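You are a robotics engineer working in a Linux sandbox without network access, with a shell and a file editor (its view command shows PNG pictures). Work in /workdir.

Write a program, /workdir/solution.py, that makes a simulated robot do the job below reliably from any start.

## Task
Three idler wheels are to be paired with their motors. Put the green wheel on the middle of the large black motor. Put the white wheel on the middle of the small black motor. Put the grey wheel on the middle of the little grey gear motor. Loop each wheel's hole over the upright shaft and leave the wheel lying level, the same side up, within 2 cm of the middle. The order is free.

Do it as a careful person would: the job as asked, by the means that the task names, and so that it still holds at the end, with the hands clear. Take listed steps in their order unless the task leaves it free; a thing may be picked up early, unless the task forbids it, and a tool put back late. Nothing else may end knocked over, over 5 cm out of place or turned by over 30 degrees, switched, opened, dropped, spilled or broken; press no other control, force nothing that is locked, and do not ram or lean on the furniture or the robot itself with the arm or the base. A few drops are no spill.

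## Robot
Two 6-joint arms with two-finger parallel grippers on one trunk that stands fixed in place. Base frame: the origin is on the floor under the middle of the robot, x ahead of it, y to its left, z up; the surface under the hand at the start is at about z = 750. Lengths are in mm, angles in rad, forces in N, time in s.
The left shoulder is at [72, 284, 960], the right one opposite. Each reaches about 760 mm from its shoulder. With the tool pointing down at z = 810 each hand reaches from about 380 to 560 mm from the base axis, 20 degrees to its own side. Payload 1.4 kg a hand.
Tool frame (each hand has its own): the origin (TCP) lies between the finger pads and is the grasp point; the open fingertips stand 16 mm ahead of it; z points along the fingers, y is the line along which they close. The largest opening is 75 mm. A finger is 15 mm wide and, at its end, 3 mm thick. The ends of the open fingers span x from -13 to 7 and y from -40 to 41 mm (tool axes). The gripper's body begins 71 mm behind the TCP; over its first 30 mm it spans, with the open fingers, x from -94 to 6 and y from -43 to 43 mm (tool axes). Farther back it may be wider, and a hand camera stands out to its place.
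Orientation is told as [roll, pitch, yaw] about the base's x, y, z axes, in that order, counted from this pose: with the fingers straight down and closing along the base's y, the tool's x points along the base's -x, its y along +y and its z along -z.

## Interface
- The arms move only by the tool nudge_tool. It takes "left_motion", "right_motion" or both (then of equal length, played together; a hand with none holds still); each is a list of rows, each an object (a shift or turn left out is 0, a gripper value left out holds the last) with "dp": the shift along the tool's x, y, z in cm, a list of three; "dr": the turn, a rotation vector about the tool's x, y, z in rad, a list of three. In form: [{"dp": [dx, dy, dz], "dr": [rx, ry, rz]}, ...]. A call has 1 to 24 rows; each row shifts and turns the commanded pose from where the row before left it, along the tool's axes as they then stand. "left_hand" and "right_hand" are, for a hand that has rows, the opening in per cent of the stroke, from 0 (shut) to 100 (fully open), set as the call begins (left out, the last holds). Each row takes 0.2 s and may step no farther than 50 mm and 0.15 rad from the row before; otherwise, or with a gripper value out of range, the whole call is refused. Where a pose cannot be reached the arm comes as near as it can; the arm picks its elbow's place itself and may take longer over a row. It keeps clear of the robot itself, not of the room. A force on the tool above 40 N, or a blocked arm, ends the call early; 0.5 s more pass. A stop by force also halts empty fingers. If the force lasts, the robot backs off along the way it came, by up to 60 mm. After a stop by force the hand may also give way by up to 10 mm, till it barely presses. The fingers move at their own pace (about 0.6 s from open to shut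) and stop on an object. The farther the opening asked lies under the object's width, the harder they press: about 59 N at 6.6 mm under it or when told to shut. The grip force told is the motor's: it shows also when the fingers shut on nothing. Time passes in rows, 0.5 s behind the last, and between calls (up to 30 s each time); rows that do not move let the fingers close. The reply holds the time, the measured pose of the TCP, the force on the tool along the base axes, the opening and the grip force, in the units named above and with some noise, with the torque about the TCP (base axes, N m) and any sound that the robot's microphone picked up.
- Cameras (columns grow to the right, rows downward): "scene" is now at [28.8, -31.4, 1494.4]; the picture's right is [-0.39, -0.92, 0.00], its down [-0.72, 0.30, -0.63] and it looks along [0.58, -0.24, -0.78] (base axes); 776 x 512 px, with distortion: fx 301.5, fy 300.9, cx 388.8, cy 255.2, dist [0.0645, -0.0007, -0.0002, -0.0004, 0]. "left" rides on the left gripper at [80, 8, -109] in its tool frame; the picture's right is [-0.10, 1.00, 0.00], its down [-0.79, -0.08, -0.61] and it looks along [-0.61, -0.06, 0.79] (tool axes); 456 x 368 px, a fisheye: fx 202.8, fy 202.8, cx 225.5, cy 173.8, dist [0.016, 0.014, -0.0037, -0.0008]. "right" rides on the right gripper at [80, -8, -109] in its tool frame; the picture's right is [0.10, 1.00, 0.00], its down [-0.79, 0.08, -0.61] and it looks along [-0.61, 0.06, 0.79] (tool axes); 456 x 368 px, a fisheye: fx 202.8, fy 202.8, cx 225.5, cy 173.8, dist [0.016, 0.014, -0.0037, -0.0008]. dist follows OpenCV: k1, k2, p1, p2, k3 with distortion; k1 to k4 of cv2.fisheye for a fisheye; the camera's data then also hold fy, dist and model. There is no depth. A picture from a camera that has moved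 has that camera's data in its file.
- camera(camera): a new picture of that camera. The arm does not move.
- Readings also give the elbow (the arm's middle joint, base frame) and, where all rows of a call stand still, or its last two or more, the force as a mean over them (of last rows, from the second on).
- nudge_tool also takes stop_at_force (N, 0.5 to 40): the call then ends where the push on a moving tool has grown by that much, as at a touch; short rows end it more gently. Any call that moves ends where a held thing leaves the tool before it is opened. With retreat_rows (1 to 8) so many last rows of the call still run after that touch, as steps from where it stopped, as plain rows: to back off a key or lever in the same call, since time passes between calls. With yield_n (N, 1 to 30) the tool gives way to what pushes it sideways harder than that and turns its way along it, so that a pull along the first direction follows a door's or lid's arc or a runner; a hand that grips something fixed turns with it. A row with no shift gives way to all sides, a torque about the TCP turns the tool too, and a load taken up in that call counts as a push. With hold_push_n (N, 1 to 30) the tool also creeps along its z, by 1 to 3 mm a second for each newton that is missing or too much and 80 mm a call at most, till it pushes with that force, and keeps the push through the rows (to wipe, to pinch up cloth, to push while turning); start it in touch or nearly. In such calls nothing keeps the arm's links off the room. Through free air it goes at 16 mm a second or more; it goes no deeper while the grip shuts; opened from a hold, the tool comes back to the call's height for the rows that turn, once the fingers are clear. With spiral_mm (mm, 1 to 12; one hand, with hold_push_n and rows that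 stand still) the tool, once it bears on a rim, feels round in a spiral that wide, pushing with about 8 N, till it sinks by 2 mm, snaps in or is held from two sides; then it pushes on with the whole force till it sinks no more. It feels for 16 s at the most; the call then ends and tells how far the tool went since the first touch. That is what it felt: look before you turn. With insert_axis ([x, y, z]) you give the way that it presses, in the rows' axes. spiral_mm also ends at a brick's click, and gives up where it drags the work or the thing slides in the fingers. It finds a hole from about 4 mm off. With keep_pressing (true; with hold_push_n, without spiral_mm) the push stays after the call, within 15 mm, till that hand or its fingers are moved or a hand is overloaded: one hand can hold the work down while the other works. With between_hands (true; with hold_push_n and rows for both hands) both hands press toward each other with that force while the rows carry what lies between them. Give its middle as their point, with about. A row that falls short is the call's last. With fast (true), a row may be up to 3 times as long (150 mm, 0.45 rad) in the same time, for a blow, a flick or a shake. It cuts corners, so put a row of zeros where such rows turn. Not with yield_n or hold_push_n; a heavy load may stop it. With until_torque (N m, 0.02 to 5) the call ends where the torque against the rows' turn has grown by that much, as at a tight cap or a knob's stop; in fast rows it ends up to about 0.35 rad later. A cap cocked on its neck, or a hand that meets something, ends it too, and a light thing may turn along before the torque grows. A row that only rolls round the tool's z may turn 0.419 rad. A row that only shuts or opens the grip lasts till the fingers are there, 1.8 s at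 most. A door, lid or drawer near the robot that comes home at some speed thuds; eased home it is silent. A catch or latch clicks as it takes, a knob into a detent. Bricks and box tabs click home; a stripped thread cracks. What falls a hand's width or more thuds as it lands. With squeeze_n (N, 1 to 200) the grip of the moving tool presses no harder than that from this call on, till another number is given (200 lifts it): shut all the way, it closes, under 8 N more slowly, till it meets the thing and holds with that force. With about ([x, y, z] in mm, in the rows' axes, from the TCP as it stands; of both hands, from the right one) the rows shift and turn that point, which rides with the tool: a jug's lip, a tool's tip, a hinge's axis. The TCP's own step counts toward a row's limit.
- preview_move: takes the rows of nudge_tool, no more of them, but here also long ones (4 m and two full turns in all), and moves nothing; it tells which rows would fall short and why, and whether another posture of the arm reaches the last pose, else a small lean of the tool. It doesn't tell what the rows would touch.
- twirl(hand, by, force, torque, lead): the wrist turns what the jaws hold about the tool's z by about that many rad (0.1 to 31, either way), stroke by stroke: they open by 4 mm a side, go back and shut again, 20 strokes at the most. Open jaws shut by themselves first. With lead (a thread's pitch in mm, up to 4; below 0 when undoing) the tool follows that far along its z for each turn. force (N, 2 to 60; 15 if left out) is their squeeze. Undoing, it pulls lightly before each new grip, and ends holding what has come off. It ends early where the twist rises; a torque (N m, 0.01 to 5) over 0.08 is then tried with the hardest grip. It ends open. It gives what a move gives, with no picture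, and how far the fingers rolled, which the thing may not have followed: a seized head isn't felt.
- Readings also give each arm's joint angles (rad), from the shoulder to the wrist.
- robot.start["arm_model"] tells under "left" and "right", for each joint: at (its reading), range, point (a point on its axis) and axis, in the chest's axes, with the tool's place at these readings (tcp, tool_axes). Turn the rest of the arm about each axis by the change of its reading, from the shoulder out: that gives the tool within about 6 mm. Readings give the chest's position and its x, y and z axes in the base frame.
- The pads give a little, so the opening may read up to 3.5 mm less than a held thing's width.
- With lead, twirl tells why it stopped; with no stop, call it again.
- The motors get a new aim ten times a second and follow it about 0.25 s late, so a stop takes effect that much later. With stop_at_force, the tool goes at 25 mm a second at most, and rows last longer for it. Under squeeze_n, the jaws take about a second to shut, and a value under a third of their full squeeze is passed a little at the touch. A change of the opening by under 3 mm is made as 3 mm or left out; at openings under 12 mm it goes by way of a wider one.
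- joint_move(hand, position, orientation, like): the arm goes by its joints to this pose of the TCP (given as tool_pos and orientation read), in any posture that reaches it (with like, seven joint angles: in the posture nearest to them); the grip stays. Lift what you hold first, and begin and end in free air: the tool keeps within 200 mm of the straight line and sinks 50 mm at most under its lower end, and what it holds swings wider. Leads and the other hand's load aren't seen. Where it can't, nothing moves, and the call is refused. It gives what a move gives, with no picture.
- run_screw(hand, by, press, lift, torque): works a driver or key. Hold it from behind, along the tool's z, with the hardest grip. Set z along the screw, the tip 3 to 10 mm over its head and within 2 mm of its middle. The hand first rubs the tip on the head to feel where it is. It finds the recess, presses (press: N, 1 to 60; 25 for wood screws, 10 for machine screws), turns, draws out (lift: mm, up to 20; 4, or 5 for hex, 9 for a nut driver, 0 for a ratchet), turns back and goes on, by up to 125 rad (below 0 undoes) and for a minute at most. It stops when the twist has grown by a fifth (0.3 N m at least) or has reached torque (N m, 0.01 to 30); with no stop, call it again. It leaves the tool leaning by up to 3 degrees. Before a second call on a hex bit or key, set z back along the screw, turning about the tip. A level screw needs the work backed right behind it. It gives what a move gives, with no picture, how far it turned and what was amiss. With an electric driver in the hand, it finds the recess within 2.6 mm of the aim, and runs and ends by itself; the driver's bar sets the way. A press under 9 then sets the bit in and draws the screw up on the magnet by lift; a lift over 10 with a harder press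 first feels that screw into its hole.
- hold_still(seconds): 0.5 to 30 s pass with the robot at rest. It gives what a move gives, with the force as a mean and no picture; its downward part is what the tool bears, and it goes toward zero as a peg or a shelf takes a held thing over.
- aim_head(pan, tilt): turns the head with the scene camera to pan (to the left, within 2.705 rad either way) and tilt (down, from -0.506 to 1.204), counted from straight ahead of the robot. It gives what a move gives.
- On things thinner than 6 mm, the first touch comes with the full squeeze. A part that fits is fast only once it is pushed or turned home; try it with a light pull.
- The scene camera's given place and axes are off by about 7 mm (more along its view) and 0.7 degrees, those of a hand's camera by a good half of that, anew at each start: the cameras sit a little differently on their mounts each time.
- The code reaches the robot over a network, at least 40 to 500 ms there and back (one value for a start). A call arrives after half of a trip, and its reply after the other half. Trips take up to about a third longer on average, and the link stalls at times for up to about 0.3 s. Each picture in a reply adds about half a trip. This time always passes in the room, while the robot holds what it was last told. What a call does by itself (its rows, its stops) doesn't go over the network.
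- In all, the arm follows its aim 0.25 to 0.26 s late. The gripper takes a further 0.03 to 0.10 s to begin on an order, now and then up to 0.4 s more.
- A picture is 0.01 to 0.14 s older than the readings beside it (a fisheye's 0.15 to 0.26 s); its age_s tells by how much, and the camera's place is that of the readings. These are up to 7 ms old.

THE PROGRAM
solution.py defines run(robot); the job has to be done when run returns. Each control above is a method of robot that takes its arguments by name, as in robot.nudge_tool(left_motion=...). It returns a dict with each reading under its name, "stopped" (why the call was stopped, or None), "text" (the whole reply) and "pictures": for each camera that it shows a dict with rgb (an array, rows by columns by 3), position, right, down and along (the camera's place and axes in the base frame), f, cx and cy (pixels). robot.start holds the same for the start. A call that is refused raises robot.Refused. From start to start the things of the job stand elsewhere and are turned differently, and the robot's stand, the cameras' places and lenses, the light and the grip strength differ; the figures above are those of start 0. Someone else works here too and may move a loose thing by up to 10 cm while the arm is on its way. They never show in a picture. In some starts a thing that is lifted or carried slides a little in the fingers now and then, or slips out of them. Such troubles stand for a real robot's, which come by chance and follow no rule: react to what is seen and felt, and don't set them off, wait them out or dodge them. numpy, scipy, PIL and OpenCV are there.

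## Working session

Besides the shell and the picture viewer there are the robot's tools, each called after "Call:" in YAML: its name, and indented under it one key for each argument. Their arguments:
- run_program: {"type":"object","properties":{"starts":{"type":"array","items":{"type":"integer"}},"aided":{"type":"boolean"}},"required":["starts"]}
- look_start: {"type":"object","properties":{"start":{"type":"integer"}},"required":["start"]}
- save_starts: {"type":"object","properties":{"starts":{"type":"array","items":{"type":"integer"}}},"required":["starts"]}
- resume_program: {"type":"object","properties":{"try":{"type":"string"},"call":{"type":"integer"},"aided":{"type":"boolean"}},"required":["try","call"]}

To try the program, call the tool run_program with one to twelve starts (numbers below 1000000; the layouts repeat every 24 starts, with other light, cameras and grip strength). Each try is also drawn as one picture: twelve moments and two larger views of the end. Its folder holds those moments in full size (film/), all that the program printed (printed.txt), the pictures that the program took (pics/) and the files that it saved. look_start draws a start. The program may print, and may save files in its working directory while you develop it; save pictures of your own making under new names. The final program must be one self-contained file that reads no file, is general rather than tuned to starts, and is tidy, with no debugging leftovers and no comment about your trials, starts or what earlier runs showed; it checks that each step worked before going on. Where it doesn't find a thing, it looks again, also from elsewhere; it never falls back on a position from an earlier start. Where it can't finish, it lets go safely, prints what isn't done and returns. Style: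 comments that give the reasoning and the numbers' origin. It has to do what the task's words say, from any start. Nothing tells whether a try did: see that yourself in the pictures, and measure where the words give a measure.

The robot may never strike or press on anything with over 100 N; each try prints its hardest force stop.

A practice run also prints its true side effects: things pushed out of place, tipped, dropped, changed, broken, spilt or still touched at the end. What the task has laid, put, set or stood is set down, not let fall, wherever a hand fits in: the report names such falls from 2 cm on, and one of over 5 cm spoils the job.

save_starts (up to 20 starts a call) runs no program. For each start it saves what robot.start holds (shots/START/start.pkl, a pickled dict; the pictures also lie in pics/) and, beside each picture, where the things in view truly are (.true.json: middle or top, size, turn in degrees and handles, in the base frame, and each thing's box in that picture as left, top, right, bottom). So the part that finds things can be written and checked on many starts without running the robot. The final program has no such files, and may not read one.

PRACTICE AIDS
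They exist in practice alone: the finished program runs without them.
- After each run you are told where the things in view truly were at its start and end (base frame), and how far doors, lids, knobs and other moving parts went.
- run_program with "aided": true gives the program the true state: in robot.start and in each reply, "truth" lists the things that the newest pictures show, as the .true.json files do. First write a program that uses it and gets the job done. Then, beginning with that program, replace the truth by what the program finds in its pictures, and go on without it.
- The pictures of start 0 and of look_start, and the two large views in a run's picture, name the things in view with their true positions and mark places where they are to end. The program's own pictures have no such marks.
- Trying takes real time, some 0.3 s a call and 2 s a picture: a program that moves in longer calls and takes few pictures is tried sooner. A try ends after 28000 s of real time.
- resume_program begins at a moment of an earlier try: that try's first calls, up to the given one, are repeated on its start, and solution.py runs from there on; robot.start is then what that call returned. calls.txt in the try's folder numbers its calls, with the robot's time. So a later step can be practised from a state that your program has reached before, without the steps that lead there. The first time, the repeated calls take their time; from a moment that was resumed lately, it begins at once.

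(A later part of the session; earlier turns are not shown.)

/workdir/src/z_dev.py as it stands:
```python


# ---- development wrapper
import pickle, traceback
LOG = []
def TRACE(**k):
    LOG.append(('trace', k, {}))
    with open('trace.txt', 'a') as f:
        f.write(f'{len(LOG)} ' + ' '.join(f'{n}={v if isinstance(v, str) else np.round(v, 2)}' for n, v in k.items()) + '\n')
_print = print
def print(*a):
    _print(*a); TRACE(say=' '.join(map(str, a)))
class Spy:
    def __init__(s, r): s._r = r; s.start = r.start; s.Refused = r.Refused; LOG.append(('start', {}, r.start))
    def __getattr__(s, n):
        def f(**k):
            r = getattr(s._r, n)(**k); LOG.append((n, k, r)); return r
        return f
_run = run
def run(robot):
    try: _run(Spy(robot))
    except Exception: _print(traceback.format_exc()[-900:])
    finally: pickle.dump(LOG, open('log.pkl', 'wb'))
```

```bash
cd /workdir && wc -l src/*.py && cat dev/mk.sh && cat src/a_see.py
```

```text
  459 src/a_see.py
  199 src/b_arm.py
  172 src/c_plan.py
  334 src/d_job.py
   23 src/z_dev.py
 1187 total
#!/bin/bash
cd /workdir; cat src/a_see.py src/b_arm.py src/c_plan.py src/d_job.py $1 src/z_dev.py > solution.py; python3 -c "import ast;ast.parse(open('solution.py').read())"
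"""Put three idler wheels on the shafts of their motors.

The head camera maps the bench while both arms are parked. For each pair a
plan picks the arm and the lean of the tool that reach both parts and keep
clear of the rest. The arms truly lie centimetres from where they are read, so
all close work is steered by the hand camera: outline models of the wheel and
the motor are fitted in one picture, and only their offset is acted on.

Lengths are in mm and angles in rad.
"""
import functools

import cv2
import numpy as np
from scipy.ndimage import minimum_filter1d
from scipy.spatial.transform import Rotation

BENCH = 750.0  # height of the bench, as the task gives it
UP = np.array([0.0, 0.0, 1.0])


class Setback(Exception):
    """A step did not work out; the bench has to be looked at anew."""


class OutOfSight(Setback):
    def __init__(self, part):
        super().__init__(f"the {part.name} is not where it just was")
        self.part = part


# ------------------------------------------------------------------ geometry

def turn(vector):
    """The rotation matrix of a rotation vector."""
    return Rotation.from_rotvec(vector).as_matrix()


def turn_vector(matrix):
    return Rotation.from_matrix(matrix).as_rotvec()


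def turn_onto(a, b):
    """The least rotation that takes unit vector a to unit vector b."""
    axis = np.cross(a, b)
    sine = np.linalg.norm(axis)
    return turn(axis * np.arctan2(sine, a @ b) / max(sine, 1e-9))


def angle_between(a, b):
    return np.arccos(np.clip(a @ b, -1, 1))


def length(vectors):
    return np.linalg.norm(vectors, axis=-1)


def at_height(xy, z):
    return np.concatenate([xy, np.full(xy.shape[:-1] + (1,), z)], -1)


class Pose:
    """A frame with axes R (columns) and origin t; @ chains poses and points."""

    def __init__(self, R, t):
        self.R, self.t = np.array(R, float), np.array(t, float)

    def __matmul__(self, other):
        if isinstance(other, Pose):
            return Pose(self.R @ other.R, self @ other.t)
        return np.asarray(other, float) @ self.R.T + self.t

    def inverse(self):
        return Pose(self.R.T, -self.t @ self.R)

    def shifted(self, shift):
        return Pose(self.R, self.t + shift)

    @property
    def up(self):
        return self.R[:, 2]


# --------------------------------------------------------------------- parts

def circle(radius, x=0.0, corners=72):
    angles = np.arange(corners) * 2 * np.pi / corners
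    return np.c_[x + radius * np.cos(angles), radius * np.sin(angles)]


def box(x0, x1, half_width):
    return np.array([[x0, -half_width], [x1, -half_width], [x1, half_width], [x0, half_width]])


def octagon(a, chamfer):
    b = a - chamfer
    return np.array([[a, -b], [a, b], [b, a], [-b, a], [-a, b], [-a, -b], [-b, -a], [b, -a]])


class Prism:
    """An upright convex prism; `shows` names the edges that a picture has."""

    def __init__(self, corners, bottom, top, shows, solid=True):
        self.corners, self.bottom, self.top = corners, bottom, top
        self.shows, self.solid, self.round = shows, solid, len(corners) > 8
        sides = np.roll(corners, -1, 0) - corners
        self.girth = np.r_[0, np.cumsum(length(sides))]
        self.along = sides / length(sides)[:, None]
        self.outward = np.c_[self.along[:, 1], -self.along[:, 0]]
        self.normals = np.r_[at_height(self.outward, 0), [UP, -UP]]
        self.offsets = np.r_[(self.outward * corners).sum(1), top, -bottom]

    def edges(self, eye, step):
        """Rows of point and direction along the edges that face the eye."""
        front = ((eye[:2] - self.corners) * self.outward).sum(1) > 0
        run = np.arange(step / 2, self.girth[-1], step)
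        side = np.searchsorted(self.girth, run) - 1
        rim = self.corners[side] + self.along[side] * (run - self.girth[side])[:, None]
        along = at_height(self.along[side], 0)
        rows = [np.zeros((0, 6))]
        if "top" in self.shows:
            rows.append(np.c_[at_height(rim, self.top), along][front[side] | (eye[2] > self.top)])
        if "bottom" in self.shows:
            rows.append(np.c_[at_height(rim, self.bottom), along][front[side]])
        if "sides" in self.shows:
            before = np.roll(front, 1)
            for corner in self.corners[front != before if self.round else front | before]:
                heights = np.arange(self.bottom + step / 2, self.top, step)
                rows.append(np.reshape([[*corner, z, *UP] for z in heights], (-1, 6)))
        return np.vstack(rows)

    def hides(self, points, eye):
        """Whether the line from each point to the eye passes through."""
        outside = points @ self.normals.T - self.offsets + 0.05
        rate = (eye - points) @ self.normals.T
        cross = -outside / np.where(np.abs(rate) < 1e-9, 1e-9, rate)
        return np.where(rate < 0, cross, 0).max(1) < np.where(rate >= 0, cross, 1).min(1)


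class Part:
    """A wheel or motor, with its origin under the middle of its body.

    The sizes were measured by fitting the prisms to close pictures from all
    sides. `face` is a ring on the top face (inner and outer radius, height)
    and `colour` that ring's colour against the bench, see Picture.colours.
    """

    def __init__(self, name, prisms, radius, face, colour, spread, yaws,
                 seat=0.0, shaft=None, plug=None):
        self.name, self.prisms, self.radius, self.face = name, prisms, radius, face
        self.plug = plug  # a point in a blue plug that tells which way round the part stands
        self.colour, self.spread, self.yaws = np.array(colour), np.array(spread), yaws
        self.height = max(prism.top for prism in prisms)
        self.seat = seat  # a motor's face that the wheel comes to lie on
        if shaft:
            self.shaft_x, shaft_radius = shaft
            self.play = BORE - shaft_radius

    def outline(self, eye, step):
        """Points and directions of all the edges that the eye sees."""
        rows = []
        for prism in self.prisms:
            edges = prism.edges(eye, step)
            for other in self.prisms:
                if other.solid and other is not prism:
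                    edges = edges[~other.hides(edges[:, :3], eye)]
            rows.append(edges)
        return np.hsplit(np.vstack(rows), 2)


BORE = 7.0  # radius of a wheel's hole at its underside; above it is widened
ALL_EDGES = "top bottom sides"


def idler_wheel(name, colour, spread):
    prisms = [Prism(circle(27.94), 0, 11.96, ALL_EDGES),
              Prism(circle(11.19), 11, 11.96, "top", solid=False)]
    return Part(name, prisms, 28, (14, 25, 12), colour, spread, [0.0])


def stepper_motor(name, half, chamfers, levels, boss, shaft):
    """Two end caps with a core between them, then a boss and the shaft."""
    cap, core = (octagon(half, chamfer) for chamfer in chamfers)
    core_bottom, core_top, top, seat, tip = levels
    prisms = [Prism(cap, 0, core_bottom, "bottom"),
              Prism(core, core_bottom, core_top, "bottom sides"),
              Prism(cap, core_top, top, "top bottom"),
              Prism(circle(boss), top, seat, "top"),
              Prism(circle(shaft), seat, tip, "top sides")]
    return Part(name, prisms, length(cap[0]), (boss + 2, half - 1, top),
                (0.45, -0.03, -0.7), (0.25, 0.14, 0.45), np.radians(range(0, 90, 10)),
                seat, (0.0, shaft))


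def gear_motor(name):
    """A can with two ears and a plug; a thick hub stands off its middle."""
    shaft_x, hub = 3.96, 5.93
    prisms = [Prism(circle(15.77), 0.33, 22.08, "bottom sides"),
              Prism(circle(15.53), 22.08, 23.08, "top"),
              Prism(circle(hub, shaft_x), 30, 37.15, "sides"),
              Prism(circle(5.42, shaft_x), 37.15, 38.15, "top"),
              Prism(box(-3.36, 3.36, 22.07), 21.97, 22.77, "top"),
              Prism(box(14.04, 19.98, 7.22), 3.05, 18.56, ALL_EDGES)]
    return Part(name, prisms, 22, (6, 14, 23), (0.42, 0.0, -0.3), (0.2, 0.12, 0.35),
                np.radians(range(0, 360, 15)), 23.08, (shaft_x, hub), (18.0, 0.0, 12.0))


MOTOR_OF = {
    idler_wheel("green wheel", (0.14, 0.77, -0.02), (0.3, 0.25, 0.35)):
        stepper_motor("large motor", 28.26, (8.22, 7.62), (6.49, 43.56, 48.61, 49.92, 66.45),
                      13.28, 3.77),
    idler_wheel("white wheel", (0.54, -0.04, 0.28), (0.2, 0.12, 0.2)):
        stepper_motor("small motor", 20.9, (6.16, 5.62), (6.67, 32.95, 37.81, 39.16, 59.27),
                      9.73, 2.48),
    idler_wheel("grey wheel", (0.39, 0.0, -0.22), (0.17, 0.12, 0.2)):
        gear_motor("gear motor"),
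}
PARTS = [*MOTOR_OF, *MOTOR_OF.values()]


# ------------------------------------------------------------------ pictures

class Sighting:
    """A part's pose as fitted in a picture; quality is the share of its
    outline that lies on an edge there."""

    def __init__(self, pose, quality):
        self.pose, self.quality = pose, quality


class Grid:
    """Square cells of the bench round a centre."""

    CELL = 2.0

    def __init__(self, centre, reach_x, reach_y):
        self.x = centre[0] + np.arange(-reach_x, reach_x + 1, self.CELL)
        self.y = centre[1] + np.arange(-reach_y, reach_y + 1, self.CELL)
        self.xy = np.stack(np.meshgrid(self.x, self.y, indexing="ij"), -1)

    def read(self, values, xy):
        cell = np.round((xy - self.xy[0, 0]) / self.CELL).astype(int)
        return values[cell[..., 0].clip(0, len(self.x) - 1), cell[..., 1].clip(0, len(self.y) - 1)]

    def ring(self, inner, outer):
        """A filter that takes the mean over a ring."""
        steps = np.arange(-(outer // self.CELL), outer // self.CELL + 1) * self.CELL
        radius = np.hypot(*np.meshgrid(steps, steps))
        inside = ((radius >= inner) & (radius <= outer)).astype(np.float32)
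        return inside / inside.sum()


class Picture:
    """A camera picture with its lens, and the ways to find parts in it."""

    def __init__(self, data):
        axes = np.array([data["right"], data["down"], data["along"]], float).T
        self.camera = Pose(Rotation.from_matrix(axes).as_matrix(), data["position"])
        self.focal = np.array([data["f"], data["fy"]])
        self.centre = np.array([data["cx"], data["cy"]])
        self.distortion, self.fisheye = data["dist"], data["model"] == "fisheye"
        # How far the bench's height and slope may be from what the camera's
        # given place says: the head is off by 7 mm and 0.7 degrees, a hand
        # by a centimetre or two and up to 6 degrees.
        self.height_doubt, self.tilt_doubt = (20.0, 0.07) if self.fisheye else (3.0, 0.015)
        rgb = np.asarray(data["rgb"], np.float32)
        self.hidden = np.zeros(rgb.shape[:2], np.uint8)
        # Blur mixes light, so only in linear light is an edge where it seems.
        self.light = cv2.GaussianBlur((rgb / 255) ** 2.2, (0, 0), 0.5)
        # In logarithms the lamp's colour and strength are mere offsets:
        # blue against red, green against both, and brightness.
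        red, green, blue = cv2.split(np.log(rgb + 6))
        self.colours = np.dstack([blue - red, green - (red + blue) / 2, green])
        smooth = cv2.GaussianBlur(np.log(rgb + 25), (0, 0), 1.0)
        dx, dy = cv2.Sobel(smooth, -1, 1, 0) / 8, cv2.Sobel(smooth, -1, 0, 1) / 8
        self.slopes = np.dstack([(dx * dx).sum(2), 2 * (dx * dy).sum(2), (dy * dy).sum(2)])

    def project(self, points):
        """Pixels of points in the base frame, by OpenCV's lens models."""
        x, y, z = np.moveaxis((points - self.camera.t) @ self.camera.R, -1, 0)
        if self.fisheye:
            radius = np.hypot(x, y) + 1e-9
            angle = np.arctan2(radius, z)
            gain = angle / radius * np.polyval([*self.distortion[::-1], 1], angle ** 2)
            u, v = x * gain, y * gain
        else:
            k1, k2, p1, p2, k3 = self.distortion
            x, y = x / np.maximum(z, 1), y / np.maximum(z, 1)
            r2 = np.minimum(x * x + y * y, 9)
            gain = np.polyval([k3, k2, k1, 1], r2)
            u = x * gain + 2 * p1 * x * y + p2 * (r2 + 2 * x * x)
            v = y * gain + 2 * p2 * x * y + p1 * (r2 + 2 * y * y)
        return np.stack([u, v], -1) * self.focal + self.centre

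    def pixel_rates(self, points):
        """How each point's pixel changes with its x, y and z."""
        pixels = self.project(points)
        return np.stack([self.project(points + 0.01 * axis) - pixels for axis in np.eye(3)], -1) / 0.01

    def shows(self, pixels):
        rows, columns = self.hidden.shape
        u, v = np.moveaxis(np.round(pixels).astype(int), -1, 0)
        inside = (u > 3) & (u < columns - 4) & (v > 3) & (v < rows - 4)
        return inside & (self.hidden[v.clip(0, rows - 1), u.clip(0, columns - 1)] == 0)

    def hide(self, part, pose):
        """Leave out of later searches what a part covers, and its blurred rim."""
        corners = np.vstack([at_height(prism.corners, z)
                             for prism in part.prisms for z in (prism.bottom, prism.top)])
        hull = cv2.convexHull(np.round(self.project(pose @ corners)).astype(np.int32))
        cv2.fillConvexPoly(self.hidden, hull, 1)
        cv2.polylines(self.hidden, [hull], True, 1, 5)

    def dark_tip(self, root, tip):
        """The pixel at the end of a dark finger that should run from root to
        tip, or None where the background is too dark to tell."""
        root, tip = self.project(root), self.project(tip)
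        corner = np.round((root + tip) / 2).astype(int) - 40
        window = self.light[corner[1]:corner[1] + 81, corner[0]:corner[0] + 81, 0]
        dark, bright = np.percentile(window, [12, 70])
        labels = cv2.connectedComponents((window < 0.8 * dark + 0.2 * bright).astype(np.uint8))[1]
        label = labels[tuple(np.round(root - corner).astype(int)[::-1])]
        if label == 0 or bright < 4 * dark:
            return None
        pixels = np.argwhere(labels == label)[:, ::-1] + corner
        pixels = pixels[length(pixels - tip) < 24]
        if len(pixels) == 0:
            return None
        forward = (tip - root) / length(tip - root)
        behind = (pixels @ forward).max() - pixels @ forward
        if (behind < 4).sum() > 26:  # the end is about 4 pixels wide; more is something else
            return None
        return pixels[behind < 1.5].mean(0) + 2 * forward  # blur rounds the end off

    def outline(self, part, pose, spacing):
        """Visible outline points with their pixels, normals and weights."""
        pixel_size = length(pose.t - self.camera.t) / self.focal[0]
        points, directions = part.outline(pose.inverse() @ self.camera.t, spacing * pixel_size)
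        points = pose @ points
        pixels = self.project(points)
        along = (self.project(points + 0.1 * directions @ pose.R.T) - pixels) / 0.1
        normals = np.c_[along[:, 1], -along[:, 0]] / length(along)[:, None]
        weights = np.minimum(length(along) * pixel_size, 1)  # foreshortened edges count less
        seen = self.shows(pixels)
        return points[seen], pixels[seen], normals[seen], weights[seen]

    def slide(self, part, pose, reach):
        """Shift the outline by up to `reach` pixels onto the best edges;
        returns how well these run along it, and the shifted pose."""
        points, pixels, normals, weights = self.outline(part, pose, 2.0)
        if len(points) < 10:
            return -1.0, pose
        shifts = np.mgrid[-reach:reach + 1, -reach:reach + 1].reshape(2, -1).T
        u, v = np.moveaxis(np.round(pixels).astype(int) + shifts[:, None], -1, 0)
        rows, columns = self.hidden.shape
        slopes = self.slopes[v.clip(0, rows - 1), u.clip(0, columns - 1)]
        across = (slopes * np.c_[normals[:, 0] ** 2, normals.prod(1), normals[:, 1] ** 2]).sum(-1)
        total = slopes[..., 0] + slopes[..., 2]
        scores = (2 * across - total) / (total + 0.04 ** 2) @ weights / weights.sum()
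        best = scores.argmax()
        return scores[best], pose.shifted(np.linalg.pinv(self.pixel_rates(points.mean(0))) @ shifts[best])

    def nearest_edges(self, pixels, normals, reach):
        """Offset and contrast of the best edge along each normal."""
        steps = np.arange(-reach - 1, reach + 1.01, 0.5)
        sideways = 0.7 * np.c_[-normals[:, 1], normals[:, 0]]
        profiles = sum(
            cv2.remap(self.light, (start[:, None] + steps[:, None] * normals[:, None]).astype(np.float32),
                      None, cv2.INTER_CUBIC, borderMode=cv2.BORDER_REPLICATE)
            for start in (pixels - sideways, pixels + sideways)) / 2
        slope = length(profiles[:, 2:] - profiles[:, :-2])
        before, here, after = slope[:, :-2], slope[:, 1:-1], slope[:, 2:]
        contrast = here / (length(profiles[:, 2:-2]) + 0.02) * ((here > before) & (here >= after))
        peak = steps[2:-2] + 0.25 * (before - after) / np.minimum(before - 2 * here + after, -1e-9)
        best = np.arange(len(pixels)), (contrast * np.exp(-0.5 * (steps[2:-2] / (0.6 * reach)) ** 2)).argmax(1)
        return np.where(contrast[best] > 0, peak[best], 0), contrast[best]

    def fit(self, part, guess, tilt_doubt=None, yaw_doubt=0.3):
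        """Fit the pose to the edges by robust least squares, near a guess."""
        tilt_doubt = tilt_doubt or self.tilt_doubt
        prior = np.array([100, 100, self.height_doubt, tilt_doubt, tilt_doubt, yaw_doubt]) ** -2.0
        pose = guess
        for reach in (3, 3, 2, 2, 1.5, 1.5):
            points, pixels, normals, weights = self.outline(part, pose, 1.3)
            if len(points) < 15:
                return Sighting(pose, 0.0)
            offsets, contrast = self.nearest_edges(pixels, normals, reach)
            rates = np.einsum("ni,nij->nj", normals, self.pixel_rates(points))
            rates = np.c_[rates, np.cross(points - pose.t, rates) @ pose.R]
            back = np.r_[guess.t - pose.t, turn_vector(pose.R.T @ guess.R)]
            trust, misses = weights * contrast ** 2 / (contrast ** 2 + 0.12 ** 2), offsets
            for _ in range(4):
                weighted = rates.T * trust / (1 + (4 * misses / reach) ** 2)
                step = np.linalg.solve(weighted @ rates + np.diag(prior), weighted @ offsets + prior * back)
                misses = offsets - rates @ step
            pose = Pose(pose.R @ turn(step[3:]), pose.t + step[:3])
        return Sighting(pose, weights[(np.abs(misses) < 0.7) & (contrast > 0.08)].sum() / weights.sum())

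    def follow(self, part, guess, reach, **doubts):
        """Find again a part that is within `reach` pixels of the guess."""
        return self.fit(part, self.slide(part, guess, reach)[1], **doubts)

    def from_above(self, grid, height):
        """The grid's colours at a height, against the bench round each cell,
        with which cells are seen and which show bare bench."""
        pixels = self.project(at_height(grid.xy, BENCH + height)).astype(np.float32)
        colours, seen = cv2.remap(self.colours, pixels, None, cv2.INTER_LINEAR), self.shows(pixels)
        # The bench is the reddest of the wide surfaces, and fills much of the grid.
        samples = colours[seen] if seen.any() else colours[0]
        colours -= np.median(samples[samples[:, 0] <= np.median(samples[:, 0])], 0)
        bare = seen & (cv2.blur(colours[..., 0], (2, 2)) < 0.22) & (np.abs(colours[..., 1]) < 0.25)
        bare &= colours[..., 2] > -0.8  # shadows are lighter than this, black parts darker
        weight = cv2.blur(bare.astype(np.float32), (61, 61))[..., None] + 1e-3
        return colours - cv2.blur(colours * bare[..., None], (61, 61)) / weight, seen, bare

    def likely_places(self, part, grid, lift):
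        """Cells where the part's top face shows, with bench all round it."""
        inner, outer, height = part.face
        colours, seen, bare_above = self.from_above(grid, height + lift)
        bare_below = self.from_above(grid, 0)[2]
        match = seen * np.exp(-0.5 * (((colours - part.colour) / part.spread) ** 2).sum(-1))

        def share(values, ring):
            """The mean over what is seen of a ring round each cell; that has to be most of it."""
            total, count = (cv2.filter2D(np.float32(v), -1, ring) for v in (values, seen))
            return total / np.maximum(count, 0.7)

        # Beyond the part the bench shows at the face's height, before it at the foot's.
        around = share(seen & (bare_above | bare_below), grid.ring(part.radius + 4, part.radius + 7))
        score = share(match, grid.ring(inner, outer)) * around
        peaks = np.argwhere((score == cv2.dilate(score, np.ones((11, 11)))) & (score > 0.1))
        return sorted(((score[i, j], grid.xy[i, j]) for i, j in peaks), key=lambda p: -p[0])[:4]

    def right_way_round(self, part, sighting):
        """Seen along its hub's offset, the gear motor has nearly the same
        outline when turned half round; its plug tells the two apart."""
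        def merit(seen):
            pixels = self.project(seen.pose @ [part.plug, [0, 0, part.seat]]).astype(np.float32)
            plug, can = (cv2.getRectSubPix(self.colours[..., 0], (3, 3), pixel.tolist()).mean() for pixel in pixels)
            return seen.quality + 0.4 * np.clip(plug - can - 0.2, 0, 0.6)

        turned = sighting.pose @ Pose(turn(np.pi * UP), [0, 0, 0])
        return max(sighting, self.follow(part, turned, 2), key=merit)

    def find(self, part, grid, lift=0.0):
        """All sightings of a part on the grid, `lift` above the bench, as
        (score, sighting) with the best first."""
        found = []
        for score, xy in self.likely_places(part, grid, lift):
            sight = at_height(xy, BENCH + lift + part.face[2]) - self.camera.t
            depths, reach = ((0.9, 1.0, 1.1), 6) if self.fisheye else ((1.0,), 2)
            guesses = [Pose(turn(yaw * UP), self.camera.t + depth * sight - part.face[2] * UP)
                       for yaw in part.yaws for depth in depths]
            slid = sorted((self.slide(part, guess, reach) for guess in guesses), key=lambda s: -s[0])
            best = max((self.fit(part, pose) for _, pose in slid[:3]), key=lambda s: s.quality)
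            if part.plug:
                best = self.right_way_round(part, best)
            found.append((score * best.quality ** 2, best))
        return sorted(found, key=lambda f: -f[0])
```

```bash
cd /workdir && cat src/b_arm.py src/c_plan.py
```

```text
# ---------------------------------------------------------------------- arms

TOOL_DOWN = np.diag([-1.0, 1.0, -1.0])  # the tool's axes at orientation zero
FINGER_CORNER = np.array([7.0, 0.0, 16.0])  # lowest point of a leaning hand
# The tallest shaft is 66 mm; the rest is for the arm's sag, lag and misreading.
CARRY_HEIGHT = 110.0
SWING_RADIUS = 320.0  # an arm swings drawn in, short of the tall things on the bench


def heading_frame(place, heading, up=UP):
    """A frame on the bench with x along the heading; `up` is the bench's
    normal as the arm's readings have it."""
    return Pose(turn_onto(UP, up) @ turn(heading * UP), place)


def grip_pose(pitch):
    """The tool in the heading frame of a wheel that it grips by the rim.

    The fingers lean forward by `pitch`, with their corners 1.5 mm over the
    bench. The middle of the 15 mm wide pads is then up to 7.5 mm ahead of
    the corners, and right over them when they lean by 0.8.
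    """
    axes = turn([0, -pitch, 0]) @ TOOL_DOWN
    return Pose(axes, [-7.5 * (1 - pitch / 0.8), 0, 1.5] - axes @ FINGER_CORNER)


class Arm:
    """One arm with its gripper and camera."""

    def __init__(self, robot, side):
        self.robot, self.side, self.readings = robot, side, robot.start
        self.mount_errors = []
        model = robot.start["arm_model"][side]
        chest = Pose(np.array(robot.start["chest axes"]).T, robot.start["chest position"])
        real = np.ptp(model["range"], axis=1) > 0.1  # one listed joint is fixed
        self.home, self.ranges = np.array(model["at"])[real], np.array(model["range"])[real]
        self.points = (chest @ model["point"])[real]
        self.axes = (np.array(model["axis"]) @ chest.R.T)[real]
        self.axes /= length(self.axes)[:, None]
        self.home_tool = chest @ Pose(np.array(model["tool_axes"]).T, model["tcp"])
        self.shoulder = self.points[0, :2]  # the first joint turns about the vertical

    @property
    def tool(self):
        axes = Rotation.from_euler("xyz", self.readings[self.side + "_orientation"]).as_matrix()
        return Pose(axes @ TOOL_DOWN, self.readings[self.side + "_tool_pos"])

    @property
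    def gap(self):
        return self.readings[self.side + "_finger_gap"]

    @property
    def holds_wheel(self):
        return 49 < self.gap < 59  # 56 mm wide, less the pads' give

    def bearing(self, place):
        x, y = place[:2] - self.shoulder
        return np.arctan2(y, x)

    def chain(self, joints):
        """The tool's axes and place, and the joints' points and axes, for
        many postures at once."""
        R, t = np.tile(np.eye(3), (len(joints), 1, 1)), np.zeros((len(joints), 3))
        points, axes = [], []
        for point, axis, change in zip(self.points, self.axes, (joints - self.home).T):
            points.append(R @ point + t)
            axes.append(R @ axis)
            step = turn(change[:, None] * axis)
            t, R = t + np.einsum("nij,nj->ni", R, point - step @ point), R @ step
        return R @ self.home_tool.R, R @ self.home_tool.t + t, np.stack(points, 1), np.stack(axes, 1)

    def postures(self, poses):
        """For each pose the joints' points, and by how much the arm could still
        stretch: -1 where it does not get there with 0.08 to spare in every joint."""
        goal_R, goal_t = np.array([p.R for p in poses]), np.array([p.t for p in poses])
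        joints = np.tile(self.home, (len(poses), 1))
        lever = 200.0  # weighs turns against shifts
        for _ in range(30):
            R, t, points, axes = self.chain(joints)
            miss = np.c_[goal_t - t, lever * turn_vector(goal_R @ R.transpose(0, 2, 1))]
            rates = np.concatenate([np.cross(axes, t[:, None] - points), lever * axes], -1)
            step = np.linalg.solve(rates @ rates.transpose(0, 2, 1) + 50 * np.eye(len(self.home)),
                                   rates @ miss[..., None])[..., 0]
            step /= np.maximum(np.abs(step).max(1, keepdims=True) / 0.3, 1)
            joints = np.clip(joints + step, self.ranges[:, 0] + 0.08, self.ranges[:, 1] - 0.08)
        upper_arm, forearm = (np.cross(points[:, i + 1] - points[:, i], axes[:, 1]) for i in (1, 2))
        spare = length(upper_arm) + length(forearm) - length(upper_arm + forearm)
        return points, np.where(length(miss) < 1, spare, -1.0)

    def round_shoulder(self, pose):
        """Bearing, radius and height of a pose, and its axes without the bearing."""
        bearing = self.bearing(pose.t)
        return np.array([bearing, length(pose.t[:2] - self.shoulder), pose.t[2]]), turn(-bearing * UP) @ pose.R

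    def from_shoulder(self, cylinder, axes):
        bearing, radius, height = cylinder
        return Pose(turn(bearing * UP), [*self.shoulder, 0]) @ Pose(axes, [radius, 0, height])

    def arc(self, start, goal, step, twist_step=0.12):
        """Poses from start to goal on an arc round the shoulder."""
        (first, first_axes), (last, last_axes) = self.round_shoulder(start), self.round_shoulder(goal)
        twist = turn_vector(first_axes.T @ last_axes)
        way = length((last - first) * [max(first[1], last[1]), 1, 1])
        count = int(max(way / step, (length(twist) + abs(last[0] - first[0])) / twist_step)) + 1
        return [self.from_shoulder(first + (last - first) * share, first_axes @ turn(twist * share))
                for share in np.linspace(0, 1, count + 1)[1:]]

    def rows(self, poses):
        """Rows through poses, counted from where the tool is read to be.

        The command leads the soft arm by its sag and friction, and rows
        counted from the reading keep that lead.
        """
        steps = [before.inverse() @ after for before, after in zip([self.tool] + poses, poses)]
        return [{"dp": (s.t / 10).tolist(), "dr": turn_vector(s.R).tolist()} for s in steps]

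    def can_go(self, poses):
        """Ask the robot, which also knows where the arm would meet its own trunk."""
        path = self.arc(self.tool, self.drawn_in(poses[0]), 150, 0.5) + poses
        reply = self.robot.preview_move(**{self.side + "_motion": self.rows(path)})
        return "fall short" not in reply["text"]

    def send(self, rows, **options):
        for first in range(0, len(rows), 24):
            self.readings = self.robot.nudge_tool(**{self.side + "_motion": rows[first:first + 24]}, **options)
            if self.readings["stopped"]:
                raise Setback(f"the {self.side} arm was stopped: {self.readings['stopped']}")

    def move(self, goal, step=35.0):
        """Go to a pose; the last row rests, since a picture is 0.26 s old."""
        self.send(self.rows(self.arc(self.tool, goal, step)) + [{}])

    def set_fingers(self, opening, **options):
        self.send([{}] * 6, **{self.side + "_hand": opening}, **options)

    def rise(self, height):
        """Straight up; friction swallows up to 2 cm, so the rest is made up."""
        for _ in range(3):
            missing = height - self.tool.t[2]
            if missing > 4:
                self.move(self.tool.shifted(missing * UP), 15.0)

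    def drawn_in(self, pose):
        (bearing, radius, height), axes = self.round_shoulder(pose)
        return self.from_shoulder((bearing, min(radius, SWING_RADIUS), height), axes)

    def withdraw(self):
        """Up and back by the way that the plan has found clear."""
        self.rise(BENCH + 75)
        (bearing, radius, height), axes = self.round_shoulder(self.tool)
        height = max(height, BENCH + CARRY_HEIGHT + 20)
        if radius > SWING_RADIUS + 10:
            back = min((radius - SWING_RADIUS) / 5, 40)  # a stretched arm cannot rise straight
            self.move(self.from_shoulder((bearing, radius - back, height), axes))
            self.rise(height - 5)
            self.move(self.drawn_in(self.tool))
        self.rise(height - 5)

    def travel(self, goal):
        self.withdraw()
        self.move(self.drawn_in(goal).shifted(10 * UP))
        self.rise(goal.t[2])
        self.move(goal)

    def park(self):
        """Out to its own side, clear of the head's view and the other arm."""
        goal = self.from_shoulder((0.9 * np.sign(self.shoulder[1]), 220, 980), TOOL_DOWN)
        if length(goal.t - self.tool.t) > 40:
            self.withdraw()
            self.rise(930)
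            self.move(goal)

    def look(self):
        """A hand picture, with the camera's place put right by the fingertips.

        The camera sits about 4 mm off its given place, as much as a grip may
        be off. Each picture of the open fingers measures that.
        """
        picture = Picture(self.robot.camera(camera=self.side)["pictures"][self.side])
        if self.gap > 70:
            self.measure_mount(picture)
        if self.mount_errors:
            picture.camera = picture.camera.shifted(self.tool.R @ np.median(self.mount_errors, 0))
        return picture

    def measure_mount(self, picture):
        rates, misses = [], []
        for side in (1, -1):
            tip = self.tool @ (FINGER_CORNER + [0, side * (self.gap / 2 + 0.7), 0])  # by the inner face
            seen = picture.dark_tip(self.tool @ [0, side * (self.gap / 2 + 5), -20], tip)
            if seen is None:
                return
            rates.append(picture.pixel_rates(tip) @ self.tool.R)
            misses.append(picture.project(tip) - seen)
        error, residue = np.linalg.lstsq(np.vstack(rates), np.concatenate(misses), rcond=None)[:2]
        if length(error) < 18 and residue.sum() < 6:
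            self.mount_errors.append(error)


# ------------------------------------------------------------------ planning

HAND_CAMERA = np.array([80.0, 0.0, -112.0])
# Balls that cover the open hand, as tool x, y, z and radius: fingertips,
# fingers, body, wrist, the camera's bracket and the camera.
HAND = np.array([[0, 40, 8, 9], [0, -40, 8, 9], [-6, 44, -20, 13], [-6, -44, -20, 13],
                 [-14, 42, -52, 20], [-14, -42, -52, 20], [-14, 0, -85, 22],
                 [-50, 25, -90, 28], [-50, -25, -90, 28], [-44, 0, -170, 50],
                 [45, 0, -122, 20], [*HAND_CAMERA, 20]])
FOREARM_RADIUS = 45.0
# By preview_move, the hand camera has to stay 195 ahead of the base's axis
# and 105 from the shoulder's; 20 more leave room for corrections.
TRUNK_FRONT, SHOULDER_ROOM = 215.0, 125.0
# Leaning forward lengthens the reach; beyond 0.8 the camera would meet the bench.
PITCHES = np.linspace(0, 0.8, 11)
SIDE_TURNS = np.linspace(-1.75, 1.75, 15)  # of the hand against its arm
# Over a motor the camera has room to spare, and a hole passes a shaft aslant.
TILTS = (0.0, 0.08, 0.16, 0.26)


def penalty(shortfall, scale):
    """Costs are squared shortfalls; 1 is a slight drawback, 10 a real risk."""
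    return (np.maximum(shortfall, 0) / scale) ** 2


class Stance:
    """How an arm stands at a part: the fingers' heading, their pitch against
    the wheel, and the wheel's own tilt."""

    def __init__(self, arm, part, place, heading, pitch, tilt=0.0):
        self.arm, self.place, self.heading, self.pitch, self.tilt = arm, place, heading, pitch, tilt
        self.frame = heading_frame(at_height(place[:2], BENCH), heading)
        self.grip = Pose(turn([0, -tilt, 0]), [0, 0, 0]) @ grip_pose(pitch)
        self.low = self.frame @ self.grip.shifted(part.seat * UP)
        self.above = self.frame @ self.grip.shifted((part.height + 25) * UP)
        # From a little way back the place lies well inside the hand's picture.
        room = max((self.low @ HAND_CAMERA)[0] - TRUNK_FRONT, 0)
        self.look = self.frame @ self.grip.shifted([-min(70 * (pitch + tilt), room), 0, CARRY_HEIGHT])
        self.cost = 0.0

    def in_reach(self):
        return self.arm.can_go([self.look, self.above, self.low])


class Bench:
    """What is known of the bench: the parts' places and what else stands there."""

    def __init__(self):
        self.reach = Grid((500, 0), 340, 700)  # all that the arms can get at
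        self.grid = Grid((680, 0), 520, 900)  # with what the head sees behind them
        self.places, self.finished, self.failed = {}, set(), []
        self.eye = self.to_edge = self.to_clutter = self.to_tall = self.short_of_tall = None

    def map_obstacles(self, picture):
        """Distances to whatever is not bench in a head picture with the parts hidden."""
        def distance_to(mask):
            return cv2.distanceTransform(np.uint8(mask == 0), cv2.DIST_L2, 5) * Grid.CELL

        _, seen, bare = picture.from_above(self.grid, 0)
        # Before the bench begins, the floor and the robot itself show.
        begun = np.maximum.accumulate(cv2.erode(np.uint8(bare), np.ones((7, 7))), 0) > 0
        taken = np.uint8(seen & ~bare & begun)
        self.to_edge = distance_to(~begun)
        self.to_clutter = distance_to(cv2.morphologyEx(taken, cv2.MORPH_OPEN, np.ones((3, 3))))
        # One picture gives no heights: what is wider than 45 mm counts as
        # tall, with all that hangs on to it.
        taken = cv2.morphologyEx(taken, cv2.MORPH_CLOSE, np.ones((3, 3)))
        disc = cv2.getStructuringElement(cv2.MORPH_ELLIPSE, (23, 23))
        bulk = cv2.morphologyEx(taken, cv2.MORPH_OPEN, disc) > 0
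        labels = cv2.connectedComponents(taken)[1]
        tall = np.isin(labels, labels[bulk])
        self.to_tall = distance_to(tall) - distance_to(~tall)
        # A tall thing begins at its nearest foot, and may overhang that by a
        # hand's length to either side: 25 sectors of 0.01 rad.
        self.eye = picture.camera.t
        rays = self.grid.xy - self.eye[:2]
        sectors = np.round((np.arctan2(rays[..., 1], rays[..., 0]) + np.pi) / 0.01).astype(int)
        feet = np.full(sectors.max() + 1, 2000.0)
        np.minimum.at(feet, sectors[bulk], length(rays[bulk]))
        self.short_of_tall = minimum_filter1d(feet, 51)[sectors] - length(rays)

    def crowding(self, balls, radii, ignored):
        """The cost of how near rows of balls come to the things on the bench."""
        cost = 0.0
        for part, place in self.places.items():
            if part not in ignored:
                beside = length(balls[..., :2] - place[:2]) - part.radius
                above = balls[..., 2] - place[2] - part.height
                gap = np.where((beside > 0) & (above > 0), np.hypot(beside, above), np.maximum(beside, above))
                cost = cost + penalty(20 - (gap - radii).min(1), 7)
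        # A ball is free if it stays short of the tall things, or if the head
        # sees bare bench behind it.
        stretch = (BENCH - self.eye[2]) / (balls[..., 2] - self.eye[2])
        behind = self.eye + (balls - self.eye) * stretch[..., None]
        gap = np.maximum(self.grid.read(self.short_of_tall, balls[..., :2]),
                         self.grid.read(self.to_tall, behind[..., :2]) / stretch)
        return cost + penalty(35 - (gap - radii).min(1), 15)

    def risks(self, arm, poses, ignored):
        """For each pose of an arm, its cost by what is near, and the reach to spare."""
        joints, spare = arm.postures(poses)
        hand = np.array([pose @ HAND[:, :3] for pose in poses])
        forearm = np.stack([joints[:, 3], 0.7 * joints[:, 3] + 0.3 * joints[:, 2]], 1)
        radii = np.r_[HAND[:, 3], FOREARM_RADIUS, FOREARM_RADIUS]
        camera = hand[:, -1]
        cost = (self.crowding(np.concatenate([hand, forearm], 1), radii, ignored)
                + penalty(45 - (camera[:, 2] - BENCH), 10)
                + penalty(TRUNK_FRONT - camera[:, 0], 12)
                + penalty(SHOULDER_ROOM - length(camera[:, :2] - arm.shoulder), 12))
        return cost, spare

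    def stances(self, arm, part, place, pitches, ignored):
        """The ways to grip a wheel at a place, or to bring one to a motor
        there, cheapest first."""
        is_motor = part not in MOTOR_OF
        options = [Stance(arm, part, place, arm.bearing(place) + side_turn, pitch, tilt)
                   for side_turn in SIDE_TURNS for pitch in pitches
                   for tilt in (TILTS if is_motor else [0.0])]
        way_in = zip(*[(arm.drawn_in(s.look), s.look, s.above, s.low) for s in options])
        costs, spares = zip(*(self.risks(arm, poses, ignored) for poses in way_in))
        cost, spare = np.max(costs, 0), np.min(spares, 0)
        # The camera's line of sight has to be free, too.
        camera = np.array([[s.low @ HAND_CAMERA] for s in options])
        sight = camera + (at_height(place[:2], BENCH + 5) - camera) * [[0.4], [0.6]]
        cost += 0.5 * self.crowding(sight, 5.0, ignored)
        # A nearly straight arm moves in jerks, which a tight hub forgives least.
        tight = is_motor and part.play < 2
        cost += penalty(35 - spare, 14) + tight * penalty(90 - spare, 40)
        if not is_motor:
            fingertips = np.array([s.low @ HAND[:2, :3] for s in options])
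            cost += penalty(12 - self.grid.read(self.to_clutter, fingertips[..., :2]).min(1), 7)
        for stance, base in zip(options, cost):
            stance.cost = (base + ((stance.heading - arm.bearing(place)) / 0.7) ** 2
                           + (stance.tilt / (0.08 if tight else 0.13)) ** 2
                           # Leaning by 0.6, the camera sees the motor under the wheel.
                           + is_motor * ((stance.pitch + stance.tilt - 0.6) / 0.35) ** 2
                           + 4 * sum(other.arm is arm and length(other.place[:2] - place[:2]) < 30
                                     and abs(other.heading - stance.heading) < 0.3 for other in self.failed))
        # With less to spare than 7 mm the arm wanders by a centimetre.
        return sorted((s for s, room in zip(options, spare) if room > 7), key=lambda s: s.cost)

    def plans(self, arms, wheel):
        """Ways to get a wheel on, as (cost, wheel, stance to pick, stance to put).

        Where no one grip suits both places, the wheel is first laid down where
        either arm gets at it well; such a plan has no stance to put.
        """
        motor, plans = MOTOR_OF[wheel], []
        picks = [s for arm in arms for s in self.stances(arm, wheel, self.places[wheel], PITCHES, {wheel})]
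        puts = [s for arm in arms for s in self.stances(arm, motor, self.places[motor], PITCHES, {wheel, motor})]
        for pick in picks:
            plans += [(pick.cost + put.cost, wheel, pick, put) for put in puts
                      if put.arm is pick.arm and put.pitch == pick.pitch]
        if puts:
            detour = 8 + min(put.cost for put in puts)
            plans += [(pick.cost + detour, wheel, pick, None) for pick in picks]
        return plans

    def free_spot(self, arm, wheel, pitch):
        """A stance for laying a wheel on bare bench, if possible before the robot's middle."""
        spots = self.reach.xy[::15, ::15].reshape(-1, 2)
        room = np.min([self.grid.read(self.to_clutter, spots), self.grid.read(self.to_edge, spots)]
                      + [length(spots - place[:2]) - part.radius
                         for part, place in self.places.items() if part is not wheel], 0)
        for spot in sorted(spots[room > 60], key=lambda spot: length(spot - [420, 0]))[:40]:
            for stance in self.stances(arm, wheel, spot, [pitch], {wheel})[:1]:
                if stance.cost < 4 and stance.in_reach:
                    return stance
        return None
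```

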